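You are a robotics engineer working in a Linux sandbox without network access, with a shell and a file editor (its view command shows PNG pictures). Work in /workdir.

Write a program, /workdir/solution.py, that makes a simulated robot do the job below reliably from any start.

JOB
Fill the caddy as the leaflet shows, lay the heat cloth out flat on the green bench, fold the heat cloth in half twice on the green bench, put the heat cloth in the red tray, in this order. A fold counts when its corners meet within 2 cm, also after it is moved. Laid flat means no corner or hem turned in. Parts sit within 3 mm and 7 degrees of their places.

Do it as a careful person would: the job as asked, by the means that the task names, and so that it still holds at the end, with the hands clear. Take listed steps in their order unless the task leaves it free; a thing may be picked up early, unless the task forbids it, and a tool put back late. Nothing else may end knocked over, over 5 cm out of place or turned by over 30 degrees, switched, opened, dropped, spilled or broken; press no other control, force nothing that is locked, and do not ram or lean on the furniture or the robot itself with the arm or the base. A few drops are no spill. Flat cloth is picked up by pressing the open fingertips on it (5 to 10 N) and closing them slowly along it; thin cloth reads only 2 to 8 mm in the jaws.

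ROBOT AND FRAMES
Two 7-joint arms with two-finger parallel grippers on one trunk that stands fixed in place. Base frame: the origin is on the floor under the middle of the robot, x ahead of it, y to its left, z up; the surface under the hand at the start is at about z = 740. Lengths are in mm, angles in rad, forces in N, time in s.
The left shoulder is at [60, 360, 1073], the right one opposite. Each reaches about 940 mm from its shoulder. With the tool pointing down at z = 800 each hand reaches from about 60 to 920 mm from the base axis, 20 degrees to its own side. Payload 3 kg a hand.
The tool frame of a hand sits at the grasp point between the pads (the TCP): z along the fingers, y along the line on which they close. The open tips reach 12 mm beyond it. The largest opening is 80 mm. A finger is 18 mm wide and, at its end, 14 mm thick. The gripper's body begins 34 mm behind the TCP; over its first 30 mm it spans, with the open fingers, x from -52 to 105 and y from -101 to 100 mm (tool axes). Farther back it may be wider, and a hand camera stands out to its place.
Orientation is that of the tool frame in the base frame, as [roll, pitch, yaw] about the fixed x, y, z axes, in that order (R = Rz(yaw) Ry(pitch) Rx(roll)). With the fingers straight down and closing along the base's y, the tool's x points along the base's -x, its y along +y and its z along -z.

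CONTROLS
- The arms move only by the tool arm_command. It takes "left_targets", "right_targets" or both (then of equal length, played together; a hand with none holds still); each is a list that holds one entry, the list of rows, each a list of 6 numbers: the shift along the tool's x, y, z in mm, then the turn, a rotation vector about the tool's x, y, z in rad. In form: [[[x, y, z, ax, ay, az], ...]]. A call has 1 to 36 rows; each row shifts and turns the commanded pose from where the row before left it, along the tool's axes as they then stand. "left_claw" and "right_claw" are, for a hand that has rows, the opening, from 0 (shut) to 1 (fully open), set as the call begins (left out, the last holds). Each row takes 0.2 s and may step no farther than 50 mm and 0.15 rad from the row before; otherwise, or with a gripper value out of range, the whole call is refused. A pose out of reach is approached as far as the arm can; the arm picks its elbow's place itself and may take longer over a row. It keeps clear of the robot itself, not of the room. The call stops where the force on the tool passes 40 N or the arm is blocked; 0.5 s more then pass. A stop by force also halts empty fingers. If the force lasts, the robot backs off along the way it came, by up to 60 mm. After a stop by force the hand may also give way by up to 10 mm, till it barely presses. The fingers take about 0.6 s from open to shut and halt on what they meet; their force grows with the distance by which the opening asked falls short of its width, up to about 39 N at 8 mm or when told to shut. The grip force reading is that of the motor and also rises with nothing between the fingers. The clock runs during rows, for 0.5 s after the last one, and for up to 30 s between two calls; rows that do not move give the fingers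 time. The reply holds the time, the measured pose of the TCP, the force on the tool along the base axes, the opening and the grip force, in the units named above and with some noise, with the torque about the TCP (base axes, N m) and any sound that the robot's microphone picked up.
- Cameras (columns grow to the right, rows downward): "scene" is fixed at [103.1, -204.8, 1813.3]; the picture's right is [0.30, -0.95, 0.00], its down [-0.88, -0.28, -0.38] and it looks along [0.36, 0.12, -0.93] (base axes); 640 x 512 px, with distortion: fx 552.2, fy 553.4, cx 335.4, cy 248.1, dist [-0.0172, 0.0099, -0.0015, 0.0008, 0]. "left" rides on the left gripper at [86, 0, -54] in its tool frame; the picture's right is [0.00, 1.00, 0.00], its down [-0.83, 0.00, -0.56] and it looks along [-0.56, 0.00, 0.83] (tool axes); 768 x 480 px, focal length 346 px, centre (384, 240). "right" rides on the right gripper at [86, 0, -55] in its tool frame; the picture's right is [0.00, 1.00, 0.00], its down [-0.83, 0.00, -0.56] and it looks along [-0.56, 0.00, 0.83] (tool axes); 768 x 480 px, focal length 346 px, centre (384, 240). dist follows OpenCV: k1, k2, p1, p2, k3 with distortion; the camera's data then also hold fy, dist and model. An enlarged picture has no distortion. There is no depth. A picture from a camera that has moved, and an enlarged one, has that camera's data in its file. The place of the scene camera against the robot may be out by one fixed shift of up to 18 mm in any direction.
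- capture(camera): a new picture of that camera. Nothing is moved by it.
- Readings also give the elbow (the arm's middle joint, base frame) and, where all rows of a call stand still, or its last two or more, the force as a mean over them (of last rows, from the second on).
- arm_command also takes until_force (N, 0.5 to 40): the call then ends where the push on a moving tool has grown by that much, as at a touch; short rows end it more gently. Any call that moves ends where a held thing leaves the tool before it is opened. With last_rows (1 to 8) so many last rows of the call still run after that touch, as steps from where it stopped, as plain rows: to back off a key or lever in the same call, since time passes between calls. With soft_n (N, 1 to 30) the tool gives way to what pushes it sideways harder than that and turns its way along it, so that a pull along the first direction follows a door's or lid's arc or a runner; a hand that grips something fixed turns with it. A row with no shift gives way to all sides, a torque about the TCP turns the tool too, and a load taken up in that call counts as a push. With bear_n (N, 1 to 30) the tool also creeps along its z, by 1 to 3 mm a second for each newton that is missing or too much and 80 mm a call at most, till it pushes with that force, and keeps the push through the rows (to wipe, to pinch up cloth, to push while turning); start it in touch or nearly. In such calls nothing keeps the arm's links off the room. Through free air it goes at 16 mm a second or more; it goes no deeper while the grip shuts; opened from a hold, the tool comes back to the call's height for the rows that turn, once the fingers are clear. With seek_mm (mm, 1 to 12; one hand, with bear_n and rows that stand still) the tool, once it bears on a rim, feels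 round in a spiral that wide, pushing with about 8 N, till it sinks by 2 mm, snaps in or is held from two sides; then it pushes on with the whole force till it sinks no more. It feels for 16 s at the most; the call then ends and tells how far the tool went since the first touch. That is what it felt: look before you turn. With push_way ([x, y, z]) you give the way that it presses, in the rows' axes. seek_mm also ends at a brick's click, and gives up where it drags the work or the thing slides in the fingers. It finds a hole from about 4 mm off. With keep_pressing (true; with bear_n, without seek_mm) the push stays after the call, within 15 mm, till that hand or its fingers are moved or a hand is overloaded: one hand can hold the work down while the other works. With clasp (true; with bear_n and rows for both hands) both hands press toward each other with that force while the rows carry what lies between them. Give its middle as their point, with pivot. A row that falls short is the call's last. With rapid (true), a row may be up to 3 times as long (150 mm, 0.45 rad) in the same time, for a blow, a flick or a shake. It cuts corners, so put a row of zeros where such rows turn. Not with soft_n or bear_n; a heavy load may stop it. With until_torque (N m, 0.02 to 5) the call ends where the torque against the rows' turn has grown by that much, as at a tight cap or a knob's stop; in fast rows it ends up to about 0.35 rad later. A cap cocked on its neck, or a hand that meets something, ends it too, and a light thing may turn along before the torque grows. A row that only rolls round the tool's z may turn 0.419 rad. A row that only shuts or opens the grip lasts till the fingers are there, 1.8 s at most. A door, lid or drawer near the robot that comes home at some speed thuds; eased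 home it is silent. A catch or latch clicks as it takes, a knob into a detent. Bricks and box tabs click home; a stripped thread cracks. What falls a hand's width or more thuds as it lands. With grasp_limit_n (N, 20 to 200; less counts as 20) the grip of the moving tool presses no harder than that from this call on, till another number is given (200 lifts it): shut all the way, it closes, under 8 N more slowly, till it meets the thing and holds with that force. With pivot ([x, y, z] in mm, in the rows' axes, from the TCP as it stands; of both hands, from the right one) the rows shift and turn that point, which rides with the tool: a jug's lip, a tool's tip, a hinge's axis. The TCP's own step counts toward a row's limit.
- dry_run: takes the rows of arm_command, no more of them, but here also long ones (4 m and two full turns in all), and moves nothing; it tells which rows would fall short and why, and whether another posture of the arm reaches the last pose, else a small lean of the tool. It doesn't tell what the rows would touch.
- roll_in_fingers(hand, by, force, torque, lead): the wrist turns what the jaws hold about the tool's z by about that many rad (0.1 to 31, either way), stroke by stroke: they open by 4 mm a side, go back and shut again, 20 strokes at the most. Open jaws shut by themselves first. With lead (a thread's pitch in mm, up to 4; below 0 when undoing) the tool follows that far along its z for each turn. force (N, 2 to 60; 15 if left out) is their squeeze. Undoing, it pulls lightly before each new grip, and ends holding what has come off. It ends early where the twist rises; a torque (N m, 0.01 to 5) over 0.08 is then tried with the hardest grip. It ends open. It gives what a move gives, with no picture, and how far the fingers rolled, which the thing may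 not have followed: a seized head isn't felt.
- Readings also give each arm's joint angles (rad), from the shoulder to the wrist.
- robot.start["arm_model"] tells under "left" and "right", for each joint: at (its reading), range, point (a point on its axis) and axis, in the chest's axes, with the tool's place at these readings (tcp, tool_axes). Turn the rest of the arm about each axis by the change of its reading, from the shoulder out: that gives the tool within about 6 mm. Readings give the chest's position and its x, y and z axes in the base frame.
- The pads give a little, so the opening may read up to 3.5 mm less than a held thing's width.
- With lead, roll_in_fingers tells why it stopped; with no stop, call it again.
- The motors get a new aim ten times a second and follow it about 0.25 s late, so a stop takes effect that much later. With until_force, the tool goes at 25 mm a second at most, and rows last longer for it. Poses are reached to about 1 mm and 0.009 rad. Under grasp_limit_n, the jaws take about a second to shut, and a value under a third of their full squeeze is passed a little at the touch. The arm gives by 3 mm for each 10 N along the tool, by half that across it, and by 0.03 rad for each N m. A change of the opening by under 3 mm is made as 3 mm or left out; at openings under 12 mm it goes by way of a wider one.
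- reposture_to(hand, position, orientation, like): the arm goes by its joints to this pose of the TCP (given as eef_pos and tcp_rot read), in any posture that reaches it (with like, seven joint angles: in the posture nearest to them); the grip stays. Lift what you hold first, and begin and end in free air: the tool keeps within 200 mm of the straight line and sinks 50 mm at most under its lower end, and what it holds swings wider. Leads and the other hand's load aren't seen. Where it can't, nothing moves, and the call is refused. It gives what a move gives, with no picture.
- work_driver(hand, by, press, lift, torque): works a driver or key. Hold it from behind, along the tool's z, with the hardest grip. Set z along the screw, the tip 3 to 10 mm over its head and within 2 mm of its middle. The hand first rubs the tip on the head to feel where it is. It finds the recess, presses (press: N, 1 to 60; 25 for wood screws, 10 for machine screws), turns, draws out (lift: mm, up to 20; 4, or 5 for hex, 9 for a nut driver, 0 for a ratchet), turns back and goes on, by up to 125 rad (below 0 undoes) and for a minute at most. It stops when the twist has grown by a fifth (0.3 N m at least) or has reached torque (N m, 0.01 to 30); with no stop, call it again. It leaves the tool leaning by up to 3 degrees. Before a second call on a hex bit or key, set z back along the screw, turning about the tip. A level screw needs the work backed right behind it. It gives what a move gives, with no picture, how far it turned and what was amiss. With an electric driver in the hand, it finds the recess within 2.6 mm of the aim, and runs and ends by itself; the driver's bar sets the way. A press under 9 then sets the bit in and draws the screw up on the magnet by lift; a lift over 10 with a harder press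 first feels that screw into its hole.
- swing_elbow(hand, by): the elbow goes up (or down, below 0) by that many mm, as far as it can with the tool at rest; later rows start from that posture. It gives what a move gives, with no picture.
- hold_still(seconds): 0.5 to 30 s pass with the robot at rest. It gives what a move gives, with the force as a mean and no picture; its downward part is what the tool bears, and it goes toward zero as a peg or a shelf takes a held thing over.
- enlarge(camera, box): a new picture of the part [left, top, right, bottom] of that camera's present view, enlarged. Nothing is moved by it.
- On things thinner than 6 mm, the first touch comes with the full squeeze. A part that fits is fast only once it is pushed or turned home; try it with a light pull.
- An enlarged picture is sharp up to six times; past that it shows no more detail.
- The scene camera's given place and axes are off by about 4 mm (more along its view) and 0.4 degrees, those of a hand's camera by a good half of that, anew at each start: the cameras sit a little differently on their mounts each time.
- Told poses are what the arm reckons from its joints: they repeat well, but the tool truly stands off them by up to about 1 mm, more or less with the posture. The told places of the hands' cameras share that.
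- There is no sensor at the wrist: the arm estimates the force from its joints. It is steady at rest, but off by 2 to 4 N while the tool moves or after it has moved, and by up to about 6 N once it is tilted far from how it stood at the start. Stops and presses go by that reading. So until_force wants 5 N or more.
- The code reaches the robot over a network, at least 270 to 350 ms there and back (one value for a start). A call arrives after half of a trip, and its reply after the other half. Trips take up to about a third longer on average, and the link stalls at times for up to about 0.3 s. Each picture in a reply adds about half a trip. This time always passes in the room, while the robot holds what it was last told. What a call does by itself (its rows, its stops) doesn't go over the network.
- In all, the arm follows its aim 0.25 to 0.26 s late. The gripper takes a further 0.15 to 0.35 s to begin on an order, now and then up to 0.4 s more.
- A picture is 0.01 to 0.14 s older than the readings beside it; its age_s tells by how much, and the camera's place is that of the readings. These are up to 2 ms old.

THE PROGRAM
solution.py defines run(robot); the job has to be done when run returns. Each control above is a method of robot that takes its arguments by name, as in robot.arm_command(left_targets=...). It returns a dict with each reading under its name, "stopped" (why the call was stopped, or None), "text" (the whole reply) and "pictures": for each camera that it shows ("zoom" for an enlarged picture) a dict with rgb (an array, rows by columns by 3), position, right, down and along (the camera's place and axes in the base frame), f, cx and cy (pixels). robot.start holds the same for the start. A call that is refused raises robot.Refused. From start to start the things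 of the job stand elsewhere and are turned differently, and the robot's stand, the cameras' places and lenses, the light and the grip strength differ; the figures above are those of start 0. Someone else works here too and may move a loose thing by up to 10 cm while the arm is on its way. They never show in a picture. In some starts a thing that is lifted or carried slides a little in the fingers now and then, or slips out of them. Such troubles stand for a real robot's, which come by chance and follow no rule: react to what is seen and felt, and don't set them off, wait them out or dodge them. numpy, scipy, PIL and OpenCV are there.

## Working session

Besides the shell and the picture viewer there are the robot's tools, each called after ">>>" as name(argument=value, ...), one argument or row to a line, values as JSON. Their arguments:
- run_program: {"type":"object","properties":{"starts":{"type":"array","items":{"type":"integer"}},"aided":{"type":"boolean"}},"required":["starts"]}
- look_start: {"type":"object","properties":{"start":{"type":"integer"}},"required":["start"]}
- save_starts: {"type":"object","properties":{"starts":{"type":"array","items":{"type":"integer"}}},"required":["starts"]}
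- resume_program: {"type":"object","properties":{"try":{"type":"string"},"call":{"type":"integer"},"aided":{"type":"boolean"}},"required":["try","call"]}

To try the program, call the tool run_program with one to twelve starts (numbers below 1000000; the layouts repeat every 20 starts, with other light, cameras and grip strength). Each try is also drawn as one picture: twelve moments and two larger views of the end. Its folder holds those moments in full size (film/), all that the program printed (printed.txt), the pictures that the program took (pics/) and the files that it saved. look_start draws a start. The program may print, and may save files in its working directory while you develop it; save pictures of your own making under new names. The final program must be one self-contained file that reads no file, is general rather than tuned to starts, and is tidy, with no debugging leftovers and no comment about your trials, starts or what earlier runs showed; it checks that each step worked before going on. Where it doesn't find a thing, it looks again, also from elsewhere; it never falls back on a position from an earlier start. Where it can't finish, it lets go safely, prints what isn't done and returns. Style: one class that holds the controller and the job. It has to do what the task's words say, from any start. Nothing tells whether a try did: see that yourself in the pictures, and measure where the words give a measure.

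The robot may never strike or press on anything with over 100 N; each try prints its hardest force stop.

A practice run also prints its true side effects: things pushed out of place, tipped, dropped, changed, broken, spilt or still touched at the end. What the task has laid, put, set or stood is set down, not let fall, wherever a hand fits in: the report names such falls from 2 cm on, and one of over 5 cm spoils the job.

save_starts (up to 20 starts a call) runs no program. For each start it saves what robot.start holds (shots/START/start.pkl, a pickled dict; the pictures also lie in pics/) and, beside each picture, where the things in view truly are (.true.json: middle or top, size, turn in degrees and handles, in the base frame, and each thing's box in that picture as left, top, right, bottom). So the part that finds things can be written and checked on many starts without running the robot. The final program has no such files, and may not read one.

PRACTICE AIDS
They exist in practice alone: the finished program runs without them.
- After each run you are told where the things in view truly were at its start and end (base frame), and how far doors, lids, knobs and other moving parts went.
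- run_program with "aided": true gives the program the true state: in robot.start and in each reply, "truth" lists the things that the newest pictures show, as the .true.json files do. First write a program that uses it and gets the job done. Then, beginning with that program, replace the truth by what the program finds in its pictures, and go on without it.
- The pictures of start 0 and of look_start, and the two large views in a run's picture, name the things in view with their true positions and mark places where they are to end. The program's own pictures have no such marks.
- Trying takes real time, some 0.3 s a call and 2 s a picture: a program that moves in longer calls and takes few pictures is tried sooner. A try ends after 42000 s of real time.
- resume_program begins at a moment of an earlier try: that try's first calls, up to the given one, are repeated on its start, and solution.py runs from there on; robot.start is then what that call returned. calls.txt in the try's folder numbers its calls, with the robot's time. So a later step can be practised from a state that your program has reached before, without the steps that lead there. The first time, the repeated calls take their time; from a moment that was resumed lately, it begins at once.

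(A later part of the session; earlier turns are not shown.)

```bash
cd /workdir; ls -R runs/002_start0 | head -50; cat runs/002_start0/calls.txt; head -c 600 runs/002_start0/printed.txt; echo; sed -n 3,30p runs/002_start0/printed.txt | cut -c1-300
```

```text
runs/002_start0:
calls.txt
film
film.png
pics
printed.txt
solution.py

runs/002_start0/film:
00_0s.png
01_0s.png
02_5s.png
03_5s.png
04_5s.png
05_5s.png
06_11s.png
07_11s.png
08_11s.png
09_11s.png
10_12s.png
11_12s.png

runs/002_start0/pics:
000_left.json
000_left.png
000_right.json
000_right.png
000_scene.json
000_scene.png
003_zoom.json
003_zoom.png
004_scene.json
004_scene.png
006_left.json
006_left.png
009_left.json
009_left.png
010_zoom.json
010_zoom.png
1 2.1 s arm_command
2 4.4 s arm_command
3 4.7 s enlarge
4 5.2 s capture
5 7.6 s arm_command
6 8.0 s capture
7 10.6 s arm_command
8 10.9 s capture
9 11.5 s enlarge
10 12.0 s dry_run
/workdir/runs/002_start0 ['Refused', 'start']
[{'name': 'wooden caddy', 'centre': [434.0, 250.0, 757.0], 'size': [170.0, 110.0, 34.0], 'yaw': 25.0, 'tilt': 0, 'foot_top_z': [740.0, 774.0]}, {'name': 'green stringer tube', 'centre': [587.0, 342.0, 797.0], 'size': [22.0, 22.0, 114.0], 'yaw': -82.0, 'tilt': 0, 'foot_top_z': [740.0, 854.0]}, {'name': 'red stringer tube', 'centre': [608.0, 216.0, 797.0], 'size': [22.0, 22.0, 114.0], 'yaw': -75.0, 'tilt': 0, 'foot_top_z': [740.0, 854.0]}, {'name': 'blue stringer tube', 'centre': [428.0, 53.0, 797.0], 'size': [22.0, 22.0, 114.0], 'yaw': -102.0, 'tilt
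go right [400, -550, 1100] wall 1.37 []
t: 2.1
left_eef_pos: [569.8, 207.4, 1042.6]
left_tcp_rot: [-3.141, 0.0, 3.142]
left_wrist_force: [-0.1, 0.4, 0.5]
left_wrist_torque: [-0.08, -0.19, -0.04]
left_gripper_width: 80.0
left_finger_force: 0.0
left_joint angles: [0.18, -0.016, 0.112, 2.166, 0.002, 0.991, 0.29]
left_elbow: [133.9, 337.1, 1390.0]
right_eef_pos: [399.4, -549.7, 1099.4]
right_tcp_rot: [3.138, 0.002, -3.14]
right_wrist_force: [0.3, 0.7, 0.0]
right_wrist_torque: [0.1, 0.17, 0.07]
right_gripper_width: 80.0
right_finger_force: 0.1
right_joint angles: [-0.215, -0.532, -0.265, 2.505, -0.141, 1.157, -0.389]
right_elbow: [-33.9, -362.3, 1385.9]
right joints allow a turn about the tool's z of: [3.491, -4.014]
chest position: [-0.1, 0.2, 1073.2]
chest axes: [[1.0, -0.0001, 0.0], [0.0001, 1.0, -0.0001], [0.0, 0.0001, 1.0]]
go left [400, 450, 1100] wall 1.32 []
t: 4.4
left_eef_pos: [399.8, 450.4, 1099.0]
left_tcp_rot: [-3.14, 0.003, -3.141]
left_wrist_force: [0.3, -1.0, -0.7]
left_wrist_torque: [-0.02, -0.18, -0.01]
left_gripper_width: 80.0
```

View /workdir/runs/002_start0/pics/003_zoom.png

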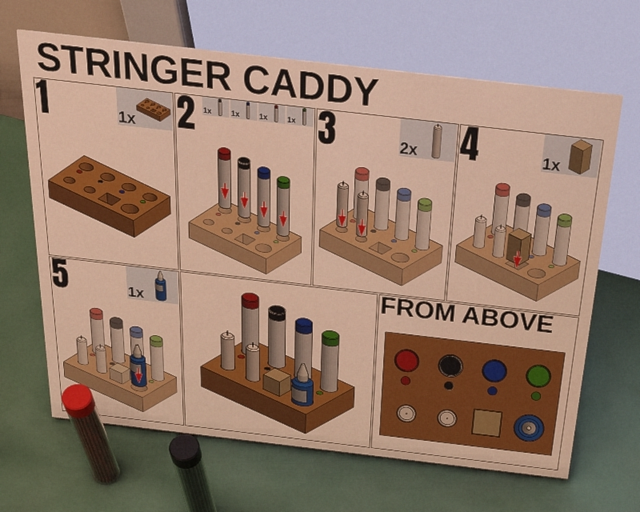

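View /workdir/runs/002_start0/pics/010_zoom.png

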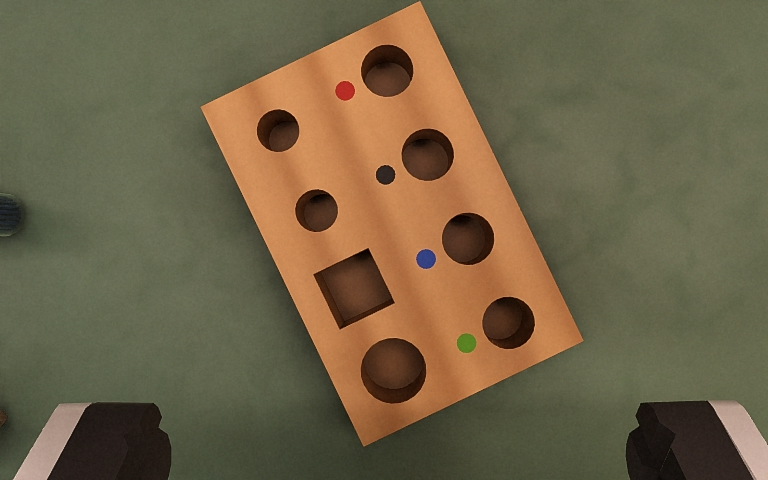

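View /workdir/runs/002_start0/pics/009_left.png

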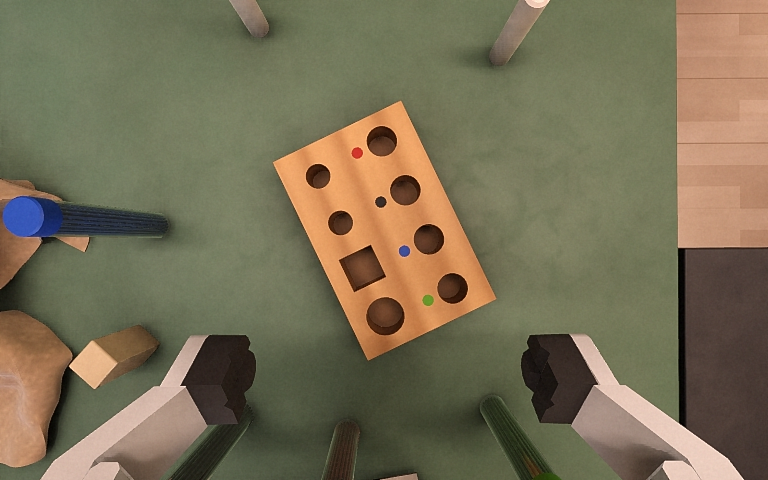

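View /workdir/runs/002_start0/film.png

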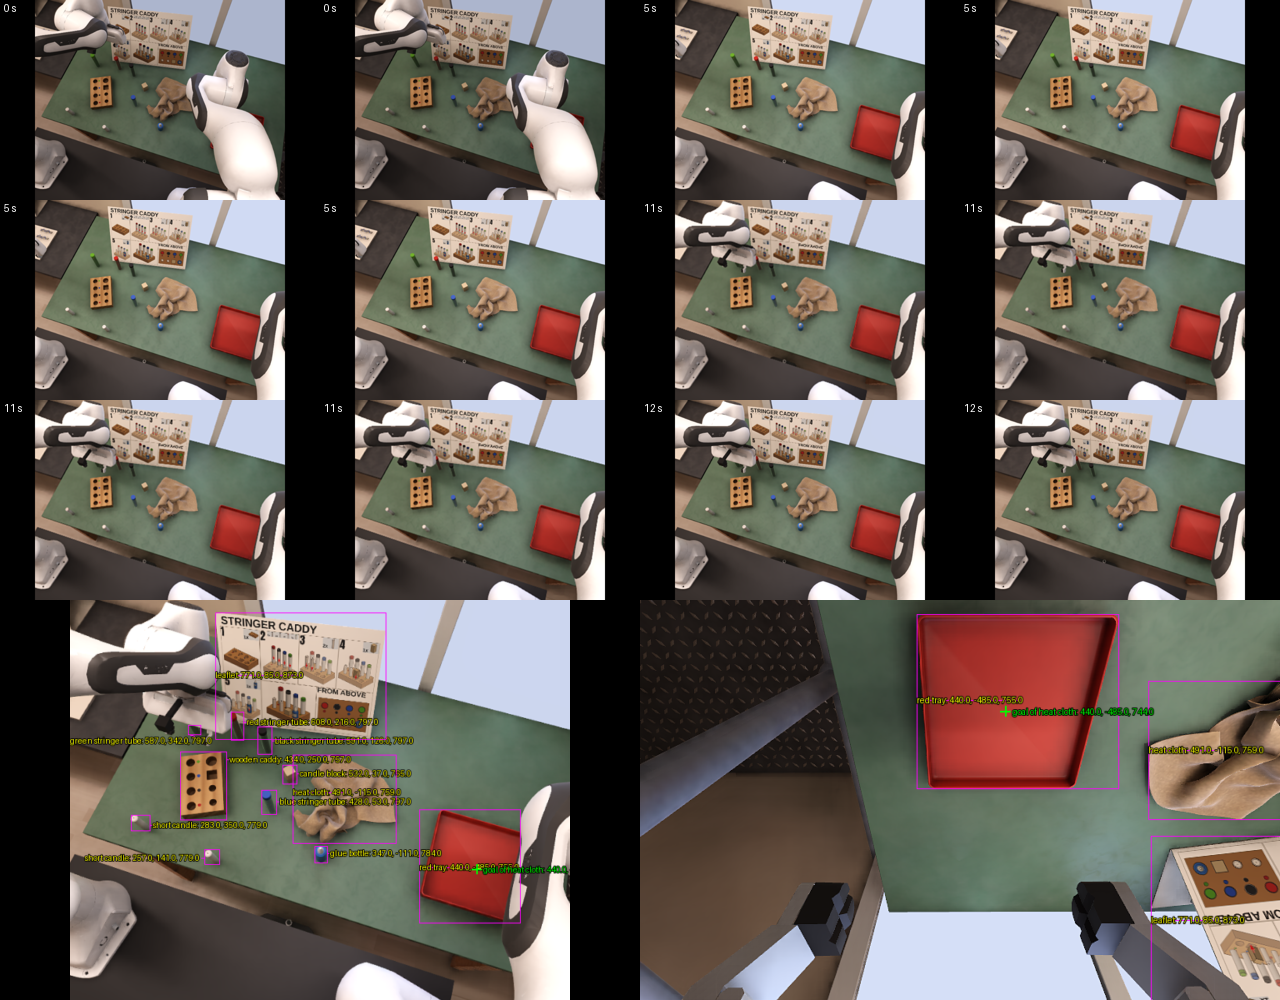

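```bash
mkdir -p /workdir/dev; cd /workdir; cat > dev/lib.py <<'EOF'
import time, numpy as np, cv2
from scipy.spatial.transform import Rotation as Rot
np.set_printoptions(precision=1, suppress=True, linewidth=200)
DOWN=Rot.from_euler('xyz',[np.pi,0,np.pi])
def ori(yaw=0.,pitch=0.,roll=0.):
    """yaw about base z (deg); pitch about tool y (+34 makes camera look straight down)"""
    return Rot.from_euler('z',yaw,degrees=True)*DOWN*Rot.from_euler('y',pitch,degrees=True)*Rot.from_euler('x',roll,degrees=True)
class C:
    def __init__(s,robot):
        s.robot=robot; s.r=robot.start; s.cmd={}
        if 'left_eef_pos' not in s.r: s.r=robot.hold_still(seconds=0.5)
        s.sync()
    def pose(s,h): return np.array(s.r[h+'_eef_pos']), Rot.from_euler('xyz',s.r[h+'_tcp_rot'])
    def sync(s,hs=('left','right')):
        for h in hs: s.cmd[h]=s.pose(h)
    def play(s,paths,claw=None,**k):
        """paths: hand -> list of (p,R)"""
        n=len(next(iter(paths.values())))
        for a in range(0,n,36):
            args={}
            for h,P in paths.items():
                p,R=s.cmd[h]; rows=[]
                for q,Q in P[a:a+36]:
                    rows.append([float(x) for x in np.r_[R.inv().apply(q-p),(R.inv()*Q).as_rotvec()]]); p,R=q,Q
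                args[h+'_targets']=[rows]; s.cmd[h]=(p,R)
                if claw and h in claw and a==0: args[h+'_claw']=float(np.clip(claw[h]/80,0,1))
            s.r=s.robot.arm_command(**args,**k)
            extra=[l for l in s.r['text'].split('\n') if not l.startswith(('t:','left_','right_','chest','left joints','right joints'))]
            if extra or s.r['stopped']: print('   >>',s.r['stopped'],extra)
            if s.r['stopped'] or 'bear_n' in k or any(np.linalg.norm(s.pose(h)[0]-s.cmd[h][0])>8 for h in paths):
                if not s.r['stopped'] and 'bear_n' not in k: print('   short',[(s.pose(h)[0],s.cmd[h][0]) for h in paths])
                s.sync(paths); return False
        return True
    def go(s,step=45,ang=0.14,claw=None,n=None,opts={},**goals):
        """goals: hand=(p,R) or list of them"""
        G={h:([g] if isinstance(g,tuple) else g) for h,g in goals.items()}
        paths={h:[] for h in G}; cur={h:s.cmd[h] for h in G}
        for i in range(max(len(g) for g in G.values())):
            seg={}
            for h in G:
                q,Q=G[h][min(i,len(G[h])-1)]
                q=cur[h][0] if q is None else np.array(q,float); Q=cur[h][1] if Q is None else Q
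                seg[h]=(cur[h][0],cur[h][1],q-cur[h][0],(cur[h][1].inv()*Q).as_rotvec()); cur[h]=(q,Q)
            m=n or int(max(1,*[np.ceil(max(np.linalg.norm(d)/step,np.linalg.norm(v)/ang)-1e-6) for _,_,d,v in seg.values()]))
            for h,(p,R,d,v) in seg.items():
                paths[h]+=[(p+d*j/m,R*Rot.from_rotvec(v*j/m)) for j in range(1,m+1)]
        return s.play(paths,claw,**opts)
    def grip(s,n=4,opts={},**w):
        return s.play({h:[s.cmd[h]]*n for h in w},w,**opts)
    def st(s,tag=''):
        print(f"{tag} t={s.r['t']}",*[f"{h[0]}:{np.array(s.r[h+'_eef_pos'])} F{np.array(s.r[h+'_wrist_force'])} w{s.r[h+'_gripper_width']} g{s.r[h+'_finger_force']}" for h in('left','right')])
    def cap(s,c,box=None):
        q=s.robot.capture(camera=c) if box is None else s.robot.enlarge(camera=c,box=[int(b) for b in box])
        s.truth=q.get('truth'); return q['pictures'][c if box is None else 'zoom']
    def cloth(s):
        for t in s.truth or []:
            if t['name']=='heat cloth':
                print('   cloth',{k:v for k,v in t.items() if k not in('name','corners')}); return t
    def zoomat(s,P,half=250,c='scene'):
        cam=s.scene if hasattr(s,'scene') else None
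        if cam is None: cam=s.scene=s.cap('scene')
        u=project(cam,np.array(P,float)); d=np.dot(np.array(P)-cam['position'],cam['along']); r=half*cam['f']/d
        return s.cap('scene',[max(0,u[0]-r*1.25),max(0,u[1]-r),min(640,u[0]+r*1.25),min(512,u[1]+r)])
def project(cam,P):
    d=np.asarray(P,float)-cam['position']; z=d@cam['along']
    return np.stack([cam['cx']+cam['f']*(d@cam['right'])/z,cam['cy']+cam.get('fy',cam['f'])*(d@cam['down'])/z],-1)
def campose(pos,yaw=0,pitch=34):
    R=ori(yaw,pitch); return (np.array(pos,float)-R.apply([86,0,-54]),R)
EOF
cat > dev/mont.py <<'EOF'
import sys,glob,os
from PIL import Image,ImageDraw
# mont.py run [pattern...] -> v/m.png
def main():
    a=sys.argv[1:]; W=int(os.environ.get('W',480)); cols=int(os.environ.get('C',3))
    run=sorted(glob.glob(f'/workdir/runs/{a[0]}*'))[-1]
    fs=[]
    for p in (a[1:] or ['*']): fs+=sorted(glob.glob(f'{run}/pics/{p}.png')) or sorted(glob.glob(f'{run}/{p}.png'))or sorted(glob.glob(f'{run}/{p}.jpg'))
    if len(a)==1: fs=[f for f in fs if not os.path.basename(f).startswith('000')]
    sl=os.environ.get('S')
    if sl: fs=eval(f'fs[{sl}]')
    ims=[Image.open(f).convert('RGB') for f in fs]
    H=int(max(i.height*W/i.width for i in ims))
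    M=Image.new('RGB',(W*cols,H*((len(ims)+cols-1)//cols)))
    for k,(f,i) in enumerate(zip(fs,ims)):
        i=i.resize((W,int(i.height*W/i.width)),Image.LANCZOS); ImageDraw.Draw(i).text((3,3),os.path.basename(f)[:-4],fill=(255,255,0)); M.paste(i,(k%cols*W,k//cols*H))
    M.save('/workdir/v/m.png'); print(run,len(fs),M.size)
main()
EOF
cat > solution.py <<'EOF'
import sys; sys.path.insert(0,'/workdir/dev')
from lib import *
def run(robot):
    c=C(robot); t0=time.time()
    c.go(left=([400,500,1100],ori()),right=campose([500,-64,1080]))
    c.cap('right'); t=c.cloth()
    c.cap('right',[234,90,534,330])
    P=np.array(t['own_corners'][0]); cs=np.array(t['own_corners'])
    ctr=np.array(t['centre'])
    i=np.argmin(cs[:,1]); P=cs[i]; d=ctr-P; d[2]=0; d/=np.linalg.norm(d); P=P+d*25
    yaw=np.degrees(np.arctan2(d[1],d[0])); yaw=(yaw+90)%180-90
    print(P,yaw)
    c.go(right=[([P[0],P[1],900],ori(yaw)),([P[0],P[1],775],None)],claw={'right':35}); c.st()
    c.cap('right')
    c.go(right=([P[0],P[1],745],None),step=5,opts=dict(until_force=6)); c.st('touch')
    c.cap('right')
    c.grip(right=0,n=8,opts=dict(bear_n=7,grasp_limit_n=200)); c.st('pinched')
    c.cap('right')
    c.go(right=([P[0],P[1],850],None),step=25); c.st()
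    c.cap('right')
    c.go(right=([500,-100,1230],None),step=40); c.st(); print(time.time()-t0)
    c.go(left=([450,250,1000],ori(-90,-50))); c.st()
    c.cap('left'); c.cloth()
    c.cap('scene')
    print(time.time()-t0)
EOF
```

```text
(no output)
```

>>> run_program(
  starts=[10],
  aided=true,
)

```text
start 10: the program ran to its end; ended at 24 s after 15 calls; force stops 0; side effects: heat cloth is still touched; picture: runs/003_start10/film.png
truly, at the start (base frame, mm): wooden caddy middle [469.0, 394.0, 757.0], turned 88.0 degrees; green stringer tube middle [564.0, 405.0, 797.0], turned -91.0 degrees; red stringer tube middle [566.0, 348.0, 797.0], turned -87.0 degrees; blue stringer tube middle [515.0, 185.0, 797.0], turned -56.0 degrees; black stringer tube middle [507.0, 238.0, 797.0], turned -64.0 degrees; short candle middle [290.0, 386.0, 779.0], turned -112.0 degrees; short candle middle [366.0, 433.0, 779.0], turned -116.0 degrees; candle block middle [412.0, 204.0, 765.0], turned -146.0 degrees; glue bottle middle [269.0, 276.0, 784.0], turned 101.0 degrees; heat cloth middle [508.0, -64.0, 759.0], its own corners [[496.0, -2.0, 741.0], [446.0, -122.0, 747.0], [509.0, -206.0, 741.0], [565.0, 8.0, 741.0]], 30% lying open; green bench top [570.0, -7.0, 740.0], turned 90.0 degrees; kit tray top [440.0, -385.0, 744.0], turned -90.0 degrees; leaflet middle [708.0, 362.0, 873.0], turned -87.0 degrees; red tray middle [440.0, -385.0, 755.0], turned -90.0 degrees
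truly, at the end (base frame, mm): wooden caddy middle [469.0, 394.0, 757.0], turned 88.0 degrees; red stringer tube middle [566.0, 348.0, 797.0], turned -87.0 degrees; blue stringer tube middle [515.0, 185.0, 797.0], turned -56.0 degrees; black stringer tube middle [507.0, 238.0, 797.0], turned -64.0 degrees; short candle middle [290.0, 386.0, 779.0], turned -112.0 degrees; short candle middle [366.0, 433.0, 779.0], turned -116.0 degrees; candle block middle [412.0, 204.0, 765.0], turned -146.0 degrees; glue bottle middle [269.0, 276.0, 784.0], turned 101.0 degrees; heat cloth middle [501.0, -72.0, 1001.0], its own corners [[545.0, -122.0, 787.0], [442.0, -106.0, 961.0], [504.0, -118.0, 1205.0], [474.0, -42.0, 896.0]], 10% lying open; green bench top [570.0, -7.0, 740.0], turned 90.0 degrees; kit tray top [440.0, -385.0, 744.0], turned -90.0 degrees; leaflet middle [708.0, 362.0, 873.0], turned -87.0 degrees
   cloth {'centre': [508.0, -64.0, 759.0], 'top_z': 804.0, 'own_corners': [[496.0, -2.0, 741.0], [446.0, -122.0, 747.0], [509.0, -206.0, 741.0], [565.0, 8.0, 741.0]], 'lies_open': 0.3}
[ 508.8 -181.   741. ] -89.59651526494125
 t=6.9 l:[ 400.   499.8 1099.8] F[0.3 0.5 0.3] w79.9 g0.1 r:[ 508.9 -182.   775.5] F[-0.2 -1.3  2. ] w35.4 g0.0
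   >> stopped in row 6 (right hand): the force on the tool changed by as much as was asked; the commanded pose now lies on the row's line, as far along as the tool got ["stopped in row 6 (right hand): the force on the tool changed by as much as was asked; the commanded pose now lies on the row's line, as far along as the tool got"]
touch t=9.9 l:[ 400.2  499.7 1099.5] F[ 0.9 -0.1 -0.1] w79.9 g0.0 r:[ 509.5 -181.5  754.1] F[ 0.9 -0.2  2. ] w35.4 g0.3
pinched t=13.7 l:[ 400.1  499.8 1099.5] F[ 1.1  0.  -0.2] w79.9 g0.1 r:[ 509.7 -181.3  754.2] F[-1.4 -0.8  7.3] w1.7 g24.6
 t=15.9 l:[ 400.3  499.7 1099.4] F[-0.4  0.5 -0.8] w79.9 g0.0 r:[ 507.9 -181.6  848.1] F[0.9 0.8 0.7] w1.7 g24.9
 t=19.4 l:[ 400.   499.6 1099.6] F[ 0.1  1.1 -0.1] w79.9 g0.0 r:[ 500.3  -99.5 1228.3] F[-0.1 -0.7 -0.4] w1.7 g25.3
33.43086528778076
 t=22.9 l:[450.3 249.5 999.9] F[-2.4  0.3 -0.7] w79.9 g0.1 r:[ 500.1  -98.8 1228.3] F[-0.5 -1.3  0.5] w1.7 g24.9
   cloth {'centre': [502.0, -71.0, 1001.0], 'top_z': 1226.0, 'own_corners': [[553.0, -115.0, 787.0], [448.0, -110.0, 961.0], [504.0, -118.0, 1205.0], [473.0, -43.0, 896.0]], 'lies_open': 0.1}
44.422110080718994
```

```bash
cd /workdir; W=600 python3 dev/mont.py 003
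```

```text
/workdir/runs/003_start10 8 (1800, 1440)
```

View /workdir/v/m.png

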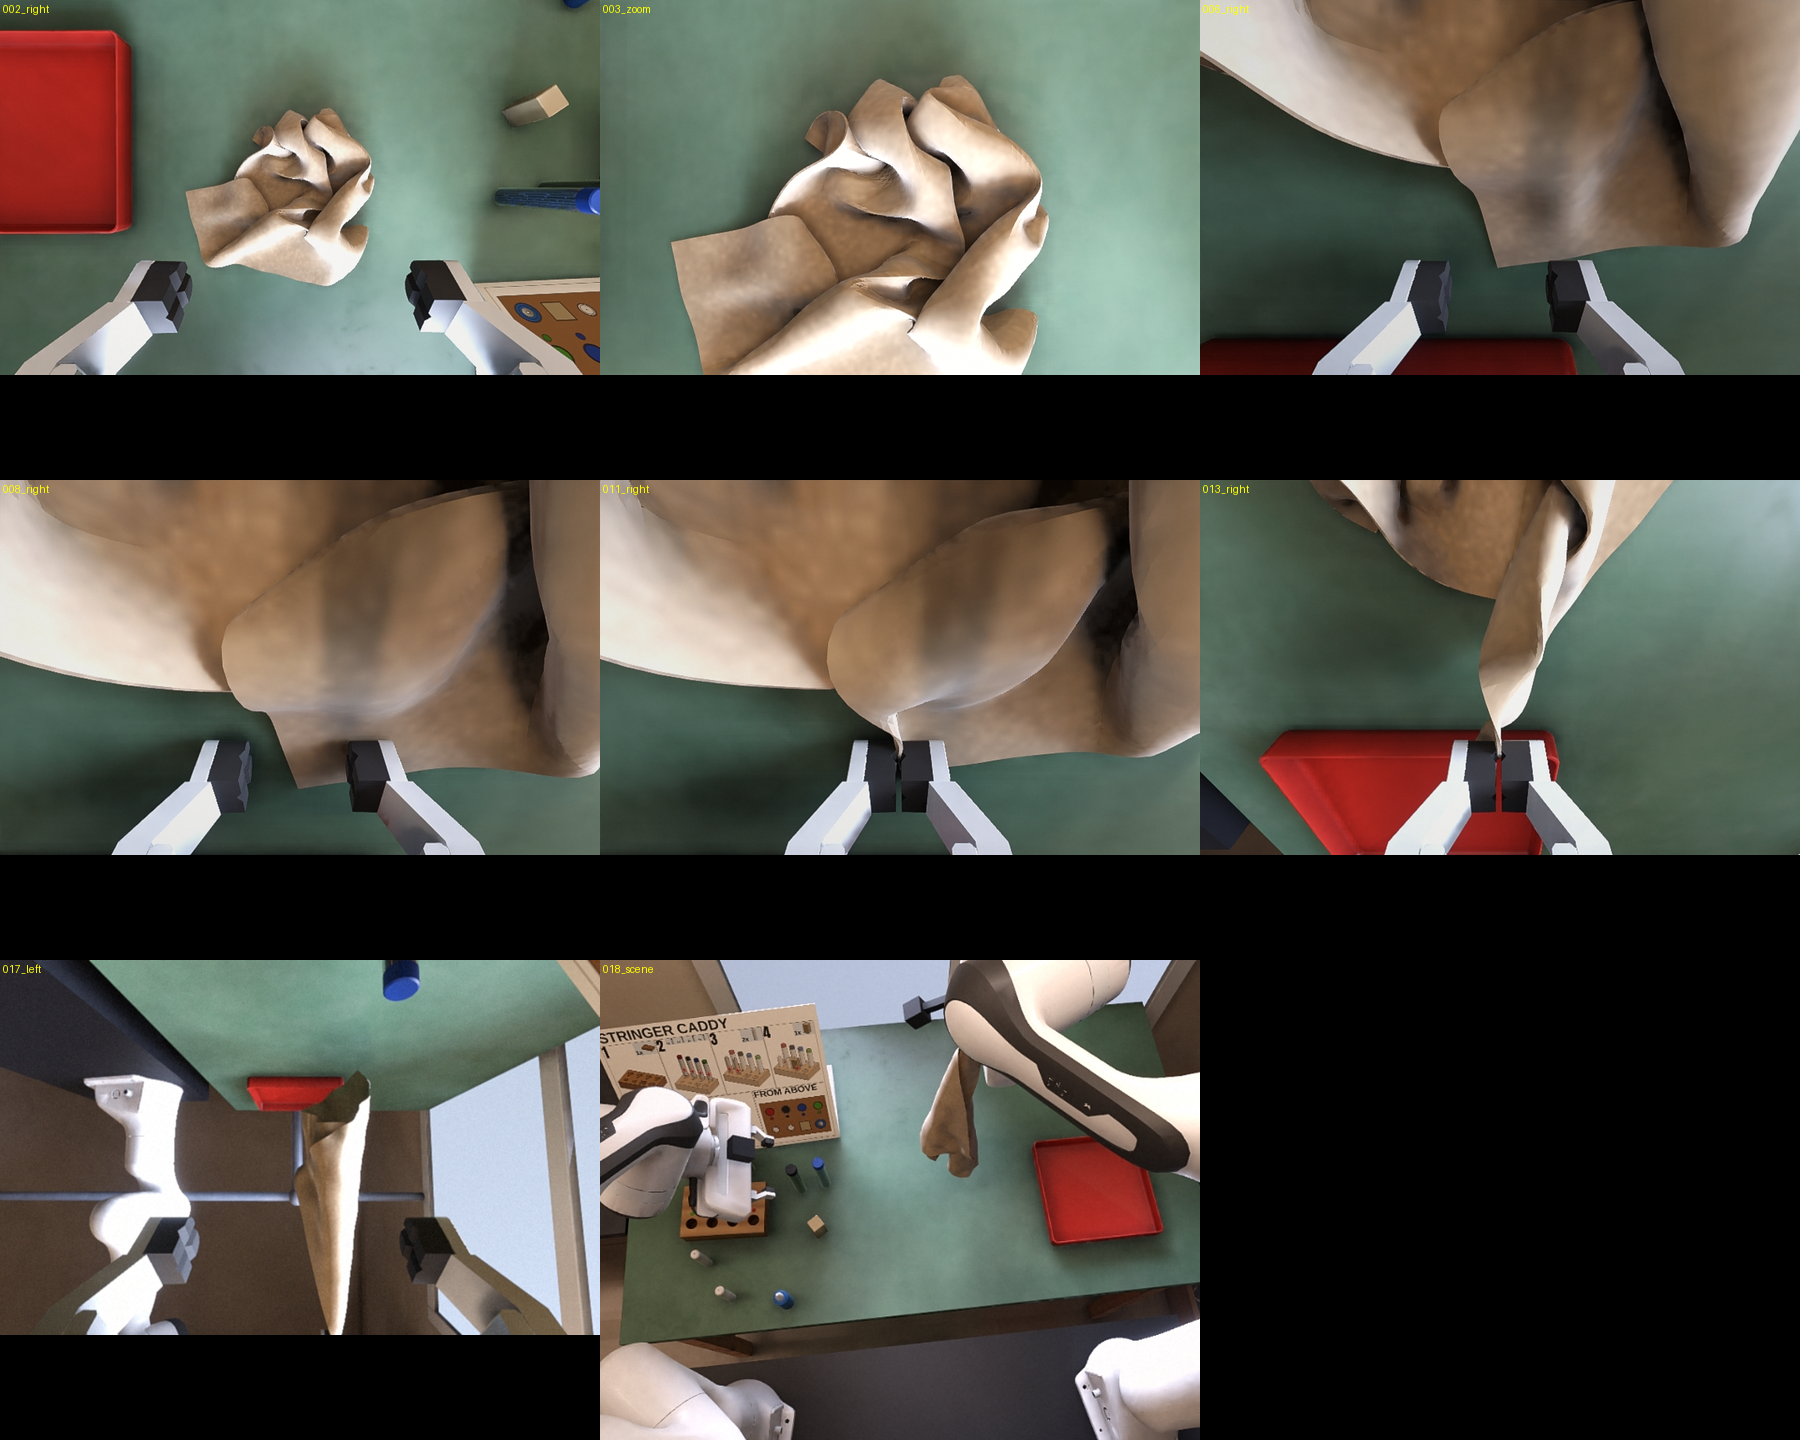

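```bash
cd /workdir; cat runs/003_start10/calls.txt | tail -3; cat > solution.py <<'EOF'
import sys; sys.path.insert(0,'/workdir/dev')
from lib import *
def run(robot):
    c=C(robot); t0=time.time()
    c.go(left=([400,450,1100],ori()))
    c.go(right=([700,-100,1230],None)); c.grip(right=0,n=5)
    c.go(right=[([700,-100,1170],None),([330,-100,800],None),([290,-100,765],None)],step=30); c.st()
    c.grip(right=50)
    c.go(right=[([290,-100,880],None),campose([520,-100,1150])])
    c.cap('right'); t=c.cloth()
    c.cap('right',[134,40,634,440])
    print(time.time()-t0)
EOF
```

```text
13 22.9 s arm_command
14 23.3 s capture
15 23.8 s capture
```

>>> resume_program(
  try="003_start10",
  call=15,
  aided=true,
)

```text
start 10: the program ran to its end; ended at 46 s after 8 calls; force stops 0; side effects: none; picture: runs/004_start10/film.png
truly, at the start (base frame, mm): wooden caddy middle [469.0, 394.0, 757.0], turned 88.0 degrees; green stringer tube middle [564.0, 405.0, 797.0], turned -91.0 degrees; red stringer tube middle [566.0, 348.0, 797.0], turned -87.0 degrees; blue stringer tube middle [515.0, 185.0, 797.0], turned -56.0 degrees; black stringer tube middle [507.0, 238.0, 797.0], turned -64.0 degrees; short candle middle [290.0, 386.0, 779.0], turned -112.0 degrees; short candle middle [366.0, 433.0, 779.0], turned -116.0 degrees; candle block middle [412.0, 204.0, 765.0], turned -146.0 degrees; glue bottle middle [269.0, 276.0, 784.0], turned 101.0 degrees; heat cloth middle [508.0, -64.0, 759.0], its own corners [[496.0, -2.0, 741.0], [446.0, -122.0, 747.0], [509.0, -206.0, 741.0], [565.0, 8.0, 741.0]], 30% lying open; green bench top [570.0, -7.0, 740.0], turned 90.0 degrees; kit tray top [440.0, -385.0, 744.0], turned -90.0 degrees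; leaflet middle [708.0, 362.0, 873.0], turned -87.0 degrees; red tray middle [440.0, -385.0, 755.0], turned -90.0 degrees
truly, at the end (base frame, mm): wooden caddy middle [469.0, 394.0, 757.0], turned 88.0 degrees; green stringer tube middle [564.0, 405.0, 797.0], turned -91.0 degrees; red stringer tube middle [566.0, 348.0, 797.0], turned -87.0 degrees; blue stringer tube middle [515.0, 185.0, 797.0], turned -56.0 degrees; black stringer tube middle [507.0, 238.0, 797.0], turned -64.0 degrees; short candle middle [290.0, 386.0, 779.0], turned -112.0 degrees; short candle middle [366.0, 433.0, 779.0], turned -116.0 degrees; candle block middle [412.0, 204.0, 765.0], turned -146.0 degrees; glue bottle middle [269.0, 276.0, 784.0], turned 101.0 degrees; heat cloth middle [495.0, -67.0, 751.0], its own corners [[688.0, -135.0, 742.0], [462.0, -27.0, 741.0], [277.0, -110.0, 742.0], [548.0, -51.0, 744.0]], 36% lying open; green bench top [570.0, -7.0, 740.0], turned 90.0 degrees; kit tray top [440.0, -385.0, 744.0], turned -90.0 degrees; leaflet middle [708.0, 362.0, 873.0], turned -87.0 degrees; red tray middle [440.0, -385.0, 755.0], turned -90.0 degrees
 t=37.4 l:[ 399.5  450.1 1100. ] F[0.3 0.2 0.4] w79.9 g0.0 r:[290.1 -99.3 765.5] F[-0.1 -0.2  1.3] w1.7 g25.2
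   cloth {'centre': [495.0, -67.0, 751.0], 'top_z': 779.0, 'own_corners': [[688.0, -135.0, 742.0], [462.0, -27.0, 741.0], [277.0, -110.0, 742.0], [548.0, -51.0, 744.0]], 'lies_open': 0.36}
40.84017205238342
```

```bash
cd /workdir; ls runs/004*/pics; W=700 C=2 S=-2: python3 dev/mont.py 004
```

```text
019_scene.json
019_scene.png
029_right.json
029_right.png
030_zoom.json
030_zoom.png
/workdir/runs/004_start10 2 (1400, 437)
```

View /workdir/v/m.png

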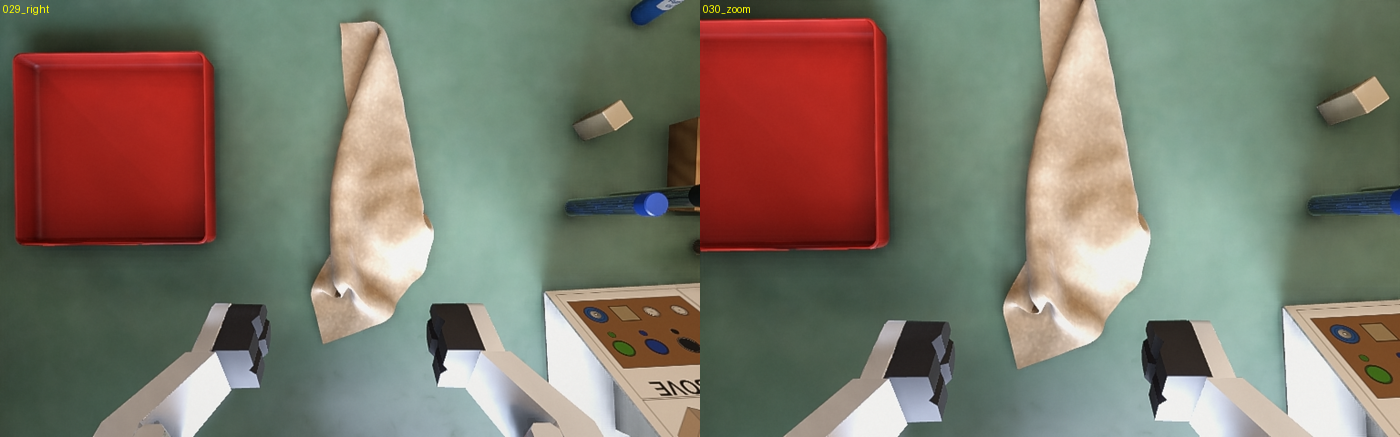

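```bash
cd /workdir; tail -1 runs/004_start10/calls.txt; cat >> dev/lib.py <<'EOF'
def pinch(c,h,P,yaw,w=35,pic=False):
    c.go(**{h:[(None,None),([P[0],P[1],max(850,c.cmd[h][0][2]-100)],ori(yaw)),([P[0],P[1],765],None)]},claw={h:w})
    c.go(**{h:([P[0],P[1],745],None)},step=5,opts=dict(until_force=6))
    if pic: c.cap(h)
    c.grip(**{h:0},n=6,opts=dict(bear_n=7)); c.st('pinched')
    if pic: c.cap(h)
def shake(c,hs,v,k=2):
    P={h:[] for h in hs}
    for h in hs:
        p,R=c.cmd[h]
        for i in range(k): P[h]+=[(p+np.array(v),R),(p,R)]
        P[h]+=[(p,R)]*3
    c.play(P,rapid=True)
EOF
sed -i "s/if extra or s.r\['stopped'\]: print('   >>',s.r\['stopped'\],extra)/if extra and 'as much as was asked' not in extra[0]: print('   >>',extra)/" dev/lib.py
cat > solution.py <<'EOF'
import sys; sys.path.insert(0,'/workdir/dev')
from lib import *
def run(robot):
    c=C(robot); t0=time.time()
    c.go(right=([670,-130,950],ori(0)))
    pinch(c,'right',[670,-130],0,pic=True)
    pinch(c,'left',[295,-105],0,pic=True)
    c.go(left=([310,-105,1050],None),right=([670,-130,1050],None)); c.st()
    ctr=np.array([490,-60,1050.])
    L=[];R=[]
    for a in (30,60,90):
        d=np.array([-np.cos(np.radians(a)),np.sin(np.radians(a)),0])*180
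        L.append((ctr+d,ori(-a))); R.append((ctr-d,ori(-a)))
    c.go(left=L,right=R); c.st()
    for d in (190,200,205):
        c.go(left=(ctr+[0,d,0],None),right=(ctr-[0,d,0],None)); c.st(d)
    c.cap('scene'); c.cloth(); c.cap('left'); c.cap('right')
    shake(c,('left','right'),[0,0,70]); c.st()
    c.cap('scene'); c.cloth(); c.cap('left'); c.cap('right')
    print(time.time()-t0)
EOF
```

```text
23 45.2 s enlarge
```

>>> resume_program(
  try="004_start10",
  call=23,
  aided=true,
)

```text
start 10: the program ran to its end; ended at 82 s after 23 calls; force stops 0; side effects: heat cloth is still touched; picture: runs/005_start10/film.png
truly, at the start (base frame, mm): wooden caddy middle [469.0, 394.0, 757.0], turned 88.0 degrees; green stringer tube middle [564.0, 405.0, 797.0], turned -91.0 degrees; red stringer tube middle [566.0, 348.0, 797.0], turned -87.0 degrees; blue stringer tube middle [515.0, 185.0, 797.0], turned -56.0 degrees; black stringer tube middle [507.0, 238.0, 797.0], turned -64.0 degrees; short candle middle [290.0, 386.0, 779.0], turned -112.0 degrees; short candle middle [366.0, 433.0, 779.0], turned -116.0 degrees; candle block middle [412.0, 204.0, 765.0], turned -146.0 degrees; glue bottle middle [269.0, 276.0, 784.0], turned 101.0 degrees; heat cloth middle [508.0, -64.0, 759.0], its own corners [[496.0, -2.0, 741.0], [446.0, -122.0, 747.0], [509.0, -206.0, 741.0], [565.0, 8.0, 741.0]], 30% lying open; green bench top [570.0, -7.0, 740.0], turned 90.0 degrees; kit tray top [440.0, -385.0, 744.0], turned -90.0 degrees; leaflet middle [708.0, 362.0, 873.0], turned -87.0 degrees; red tray middle [440.0, -385.0, 755.0], turned -90.0 degrees
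truly, at the end (base frame, mm): green stringer tube middle [564.0, 405.0, 797.0], turned -91.0 degrees; red stringer tube middle [566.0, 348.0, 797.0], turned -87.0 degrees; blue stringer tube middle [515.0, 185.0, 797.0], turned -56.0 degrees; black stringer tube middle [507.0, 238.0, 797.0], turned -64.0 degrees; short candle middle [290.0, 386.0, 779.0], turned -112.0 degrees; short candle middle [366.0, 433.0, 779.0], turned -116.0 degrees; candle block middle [412.0, 204.0, 765.0], turned -146.0 degrees; glue bottle middle [269.0, 276.0, 784.0], turned 101.0 degrees; heat cloth middle [501.0, -221.0, 828.0], its own corners [[479.0, -278.0, 1032.0], [549.0, -294.0, 767.0], [399.0, -103.0, 741.0], [460.0, -276.0, 752.0]], 19% lying open; green bench top [570.0, -7.0, 740.0], turned 90.0 degrees; kit tray top [440.0, -385.0, 744.0], turned -90.0 degrees; red tray middle [440.0, -385.0, 755.0], turned -90.0 degrees; leaflet middle [708.0, 362.0, 873.0], turned -87.0 degrees
pinched t=55.3 l:[ 399.5  450.2 1100.1] F[-0.9  0.4 -0.4] w79.9 g0.0 r:[ 669.5 -128.6  754.1] F[-1.5 -0.9  7.1] w1.4 g25.1
pinched t=66.3 l:[ 296.3 -105.1  754.2] F[1.1 1.4 6.9] w0.0 g18.8 r:[ 669.7 -128.5  754.4] F[-0.1 -1.   0.9] w1.4 g25.2
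 t=69.2 l:[ 311.3 -104.7 1046.5] F[ 0.9 -0.4 -0.7] w0.0 g19.1 r:[ 670.8 -130.5 1050.3] F[ 1. -1.  0.] w1.4 g25.3
 t=72.6 l:[ 491.   121.3 1046.2] F[-1.6  0.6 -1.2] w0.0 g19.6 r:[ 490.5 -240.6 1050. ] F[0.9 0.  0.6] w1.4 g25.1
190 t=73.7 l:[ 490.7  130.3 1046.2] F[-0.3  0.4 -1.3] w0.0 g19.5 r:[ 490.6 -250.2 1049.5] F[ 0.4 -1.   0.1] w1.4 g25.1
200 t=74.8 l:[ 490.9  141.  1046.1] F[-0.9  1.3 -0.2] w0.0 g18.8 r:[ 491.  -259.9 1049.5] F[-0.5 -0.5  0.1] w1.4 g24.6
205 t=76.0 l:[ 490.8  145.9 1046.5] F[-0.4  1.  -1. ] w0.0 g18.8 r:[ 491.  -265.  1050.4] F[-0.6 -1.4  0.9] w1.4 g24.8
   cloth {'centre': [513.0, -192.0, 830.0], 'top_z': 1045.0, 'own_corners': [[477.0, -277.0, 1035.0], [587.0, -238.0, 741.0], [395.0, -122.0, 744.0], [474.0, -236.0, 748.0]], 'lies_open': 0.2}
 t=80.1 l:[ 490.   145.4 1047. ] F[-0.9  0.9 -0.3] w0.0 g18.7 r:[ 491.  -265.4 1050.3] F[ 0.2 -0.5 -0.2] w1.4 g25.3
   cloth {'centre': [501.0, -221.0, 828.0], 'top_z': 1045.0, 'own_corners': [[479.0, -278.0, 1032.0], [549.0, -294.0, 767.0], [399.0, -103.0, 741.0], [459.0, -277.0, 752.0]], 'lies_open': 0.19}
76.50953650474548
```

```bash
cd /workdir; W=450 C=3 S=1:7 python3 dev/mont.py 005; cat runs/005*/calls.txt | tr '\n' ';'
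```

```text
/workdir/runs/005_start10 6 (1350, 720)
1 1.9 s arm_command;2 2.3 s capture;3 2.9 s enlarge;4 6.9 s arm_command;5 7.6 s capture;6 9.9 s arm_command;7 10.2 s capture;8 13.7 s arm_command;9 14.1 s capture;10 15.9 s arm_command;11 16.3 s capture;12 19.4 s arm_command;13 22.9 s arm_command;14 23.3 s capture;15 23.8 s capture;16 27.5 s arm_command;17 29.8 s arm_command;18 31.6 s arm_command;19 37.4 s arm_command;20 39.7 s arm_command;21 44.3 s arm_command;22 44.7 s capture;23 45.2 s enlarge;24 47.4 s arm_command;25 49.9 s arm_command;26 51.6 s arm_command;27 52.0 s capture;28 55.3 s arm_command;29 55.6 s capture;30 61.5 s arm_command;31 63.1 s arm_command;32 63.5 s capture;33 66.3 s arm_command;34 66.8 s capture;35 69.2 s arm_command;36 72.6 s arm_command;37 73.7 s arm_command;38 74.8 s arm_command;39 76.0 s arm_command;40 76.5 s capture;41 77.0 s capture;42 77.6 s capture;43 80.1 s arm_command;44 80.5 s capture;45 81.0 s capture;46 81.7 s capture;
```

View /workdir/v/m.png

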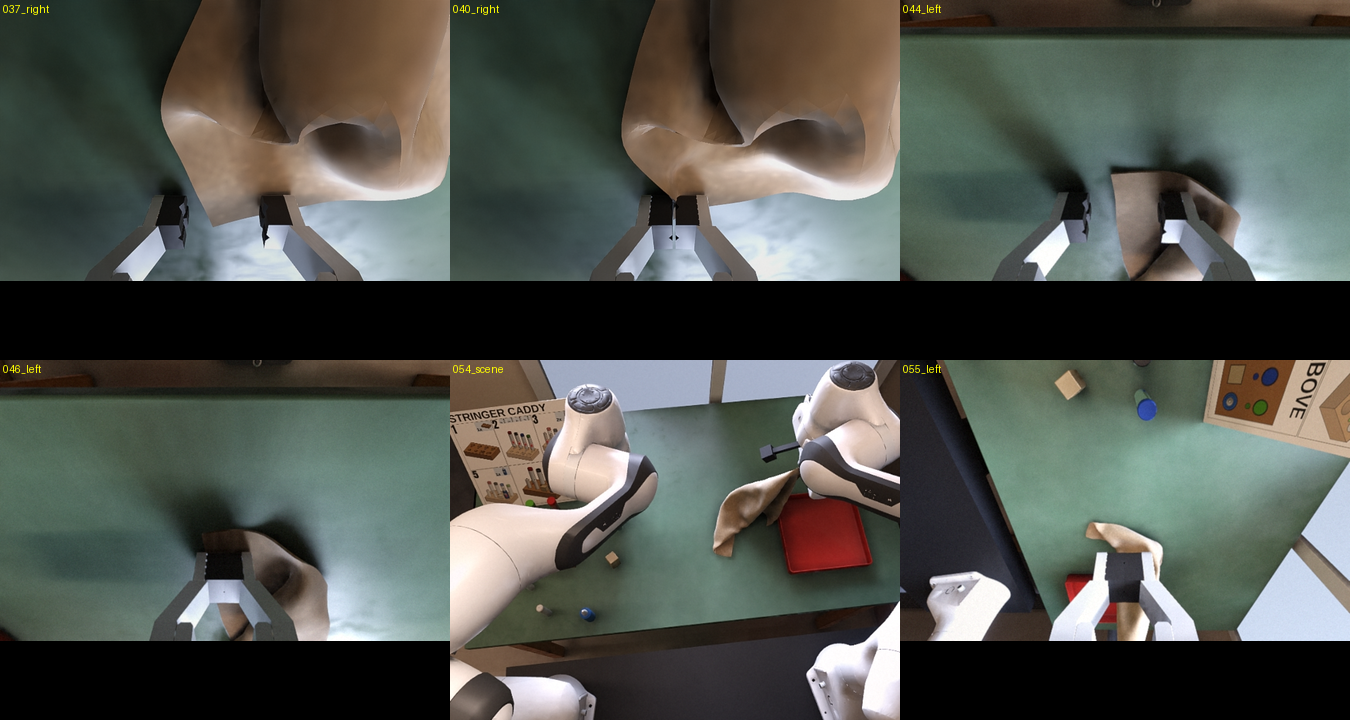

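```bash
cd /workdir; cat > solution.py <<'EOF'
import sys; sys.path.insert(0,'/workdir/dev')
from lib import *
def run(robot):
    c=C(robot); t0=time.time()
    pinch(c,'left',[300,-90],0,w=24,pic=True)
    c.go(left=([310,-105,1050],None),right=([670,-130,1050],None)); c.st(); c.sync()
    ctr=np.array([490,-60,1050.])
    L=[];R=[]
    for a in (30,60,90):
        d=np.array([-np.cos(np.radians(a)),np.sin(np.radians(a)),0])*180
        L.append((ctr+d,ori(-a))); R.append((ctr-d,ori(-a)))
    c.go(left=L,right=R); c.st()
    for d in (190,200,205):
        c.go(left=(ctr+[0,d,0],None),right=(ctr-[0,d,0],None)); c.st(d)
    c.cap('scene'); c.cloth(); c.cap('left'); c.cap('right')
    shake(c,('left','right'),[0,0,70]); c.st()
    c.cap('scene'); c.cloth(); c.cap('left'); c.cap('right')
    print(time.time()-t0)
EOF
```

```text
(no output)
```

>>> resume_program(
  try="005_start10",
  call=29,
  aided=true,
)

```text
start 10: the program ran to its end; ended at 82 s after 17 calls; force stops 0; side effects: heat cloth is still touched; picture: runs/006_start10/film.png
truly, at the start (base frame, mm): wooden caddy middle [469.0, 394.0, 757.0], turned 88.0 degrees; green stringer tube middle [564.0, 405.0, 797.0], turned -91.0 degrees; red stringer tube middle [566.0, 348.0, 797.0], turned -87.0 degrees; blue stringer tube middle [515.0, 185.0, 797.0], turned -56.0 degrees; black stringer tube middle [507.0, 238.0, 797.0], turned -64.0 degrees; short candle middle [290.0, 386.0, 779.0], turned -112.0 degrees; short candle middle [366.0, 433.0, 779.0], turned -116.0 degrees; candle block middle [412.0, 204.0, 765.0], turned -146.0 degrees; glue bottle middle [269.0, 276.0, 784.0], turned 101.0 degrees; heat cloth middle [508.0, -64.0, 759.0], its own corners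 [[496.0, -2.0, 741.0], [446.0, -122.0, 747.0], [509.0, -206.0, 741.0], [565.0, 8.0, 741.0]], 30% lying open; green bench top [570.0, -7.0, 740.0], turned 90.0 degrees; kit tray top [440.0, -385.0, 744.0], turned -90.0 degrees; leaflet middle [708.0, 362.0, 873.0], turned -87.0 degrees; red tray middle [440.0, -385.0, 755.0], turned -90.0 degrees
truly, at the end (base frame, mm): green stringer tube middle [564.0, 405.0, 797.0], turned -91.0 degrees; red stringer tube middle [566.0, 348.0, 797.0], turned -87.0 degrees; blue stringer tube middle [515.0, 185.0, 797.0], turned -56.0 degrees; black stringer tube middle [507.0, 238.0, 797.0], turned -64.0 degrees; short candle middle [290.0, 386.0, 779.0], turned -112.0 degrees; short candle middle [366.0, 433.0, 779.0], turned -116.0 degrees; candle block middle [412.0, 204.0, 765.0], turned -146.0 degrees; glue bottle middle [269.0, 276.0, 784.0], turned 101.0 degrees; heat cloth middle [503.0, -218.0, 827.0], its own corners [[478.0, -277.0, 1035.0], [565.0, -286.0, 771.0], [403.0, -113.0, 741.0], [463.0, -260.0, 778.0]], 19% lying open; green bench top [570.0, -7.0, 740.0], turned 90.0 degrees; kit tray top [440.0, -385.0, 744.0], turned -90.0 degrees; red tray middle [440.0, -385.0, 755.0], turned -90.0 degrees; leaflet middle [708.0, 362.0, 873.0], turned -87.0 degrees
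pinched t=66.1 l:[301.4 -90.  754.9] F[-0.6  2.6  6.4] w0.0 g19.6 r:[ 669.6 -128.8  754.4] F[ 0.4 -0.9  1.1] w1.4 g24.6
 t=69.0 l:[ 310.5 -105.5 1047. ] F[-0.5  0.  -0.5] w0.0 g19.2 r:[ 670.7 -130.1 1050.1] F[ 1.1 -1.  -1. ] w1.4 g25.2
 t=72.5 l:[ 489.7  121.  1049.9] F[-0.4  1.2  0.4] w0.0 g19.2 r:[ 489.4 -238.9 1049.9] F[0.4 0.1 0.6] w1.4 g24.8
190 t=73.5 l:[ 489.8  130.6 1050.2] F[ 0.3  0.4 -0.5] w0.0 g19.3 r:[ 490.4 -249.8 1049.7] F[ 0.3 -0.6 -0.5] w1.4 g24.7
200 t=74.7 l:[ 489.1  140.6 1050. ] F[-0.6  0.1  0.4] w0.0 g18.9 r:[ 490.4 -259.3 1050.8] F[-1.5 -0.4  0.3] w1.4 g25.2
205 t=75.8 l:[ 489.9  145.9 1050.1] F[-0.3 -0.3  0.7] w0.0 g18.7 r:[ 489.8 -264.4 1050.6] F[-0.5 -0.7  1. ] w1.4 g24.8
   cloth {'centre': [514.0, -190.0, 830.0], 'top_z': 1045.0, 'own_corners': [[477.0, -277.0, 1035.0], [586.0, -238.0, 741.0], [396.0, -127.0, 743.0], [474.0, -234.0, 748.0]], 'lies_open': 0.2}
 t=79.8 l:[ 489.3  145.7 1050.3] F[-0.4 -0.5 -0.7] w0.0 g19.4 r:[ 490.2 -264.3 1050.2] F[ 0.8 -0.9 -0.4] w1.4 g25.3
   cloth {'centre': [503.0, -218.0, 827.0], 'top_z': 1045.0, 'own_corners': [[478.0, -277.0, 1035.0], [565.0, -286.0, 771.0], [403.0, -113.0, 741.0], [463.0, -260.0, 778.0]], 'lies_open': 0.19}
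62.77270269393921
```

```bash
cd /workdir; W=450 C=4 S=1: python3 dev/mont.py 006; tail -1 runs/006*/calls.txt
```

```text
/workdir/runs/006_start10 8 (1800, 720)
46 81.3 s capture
```

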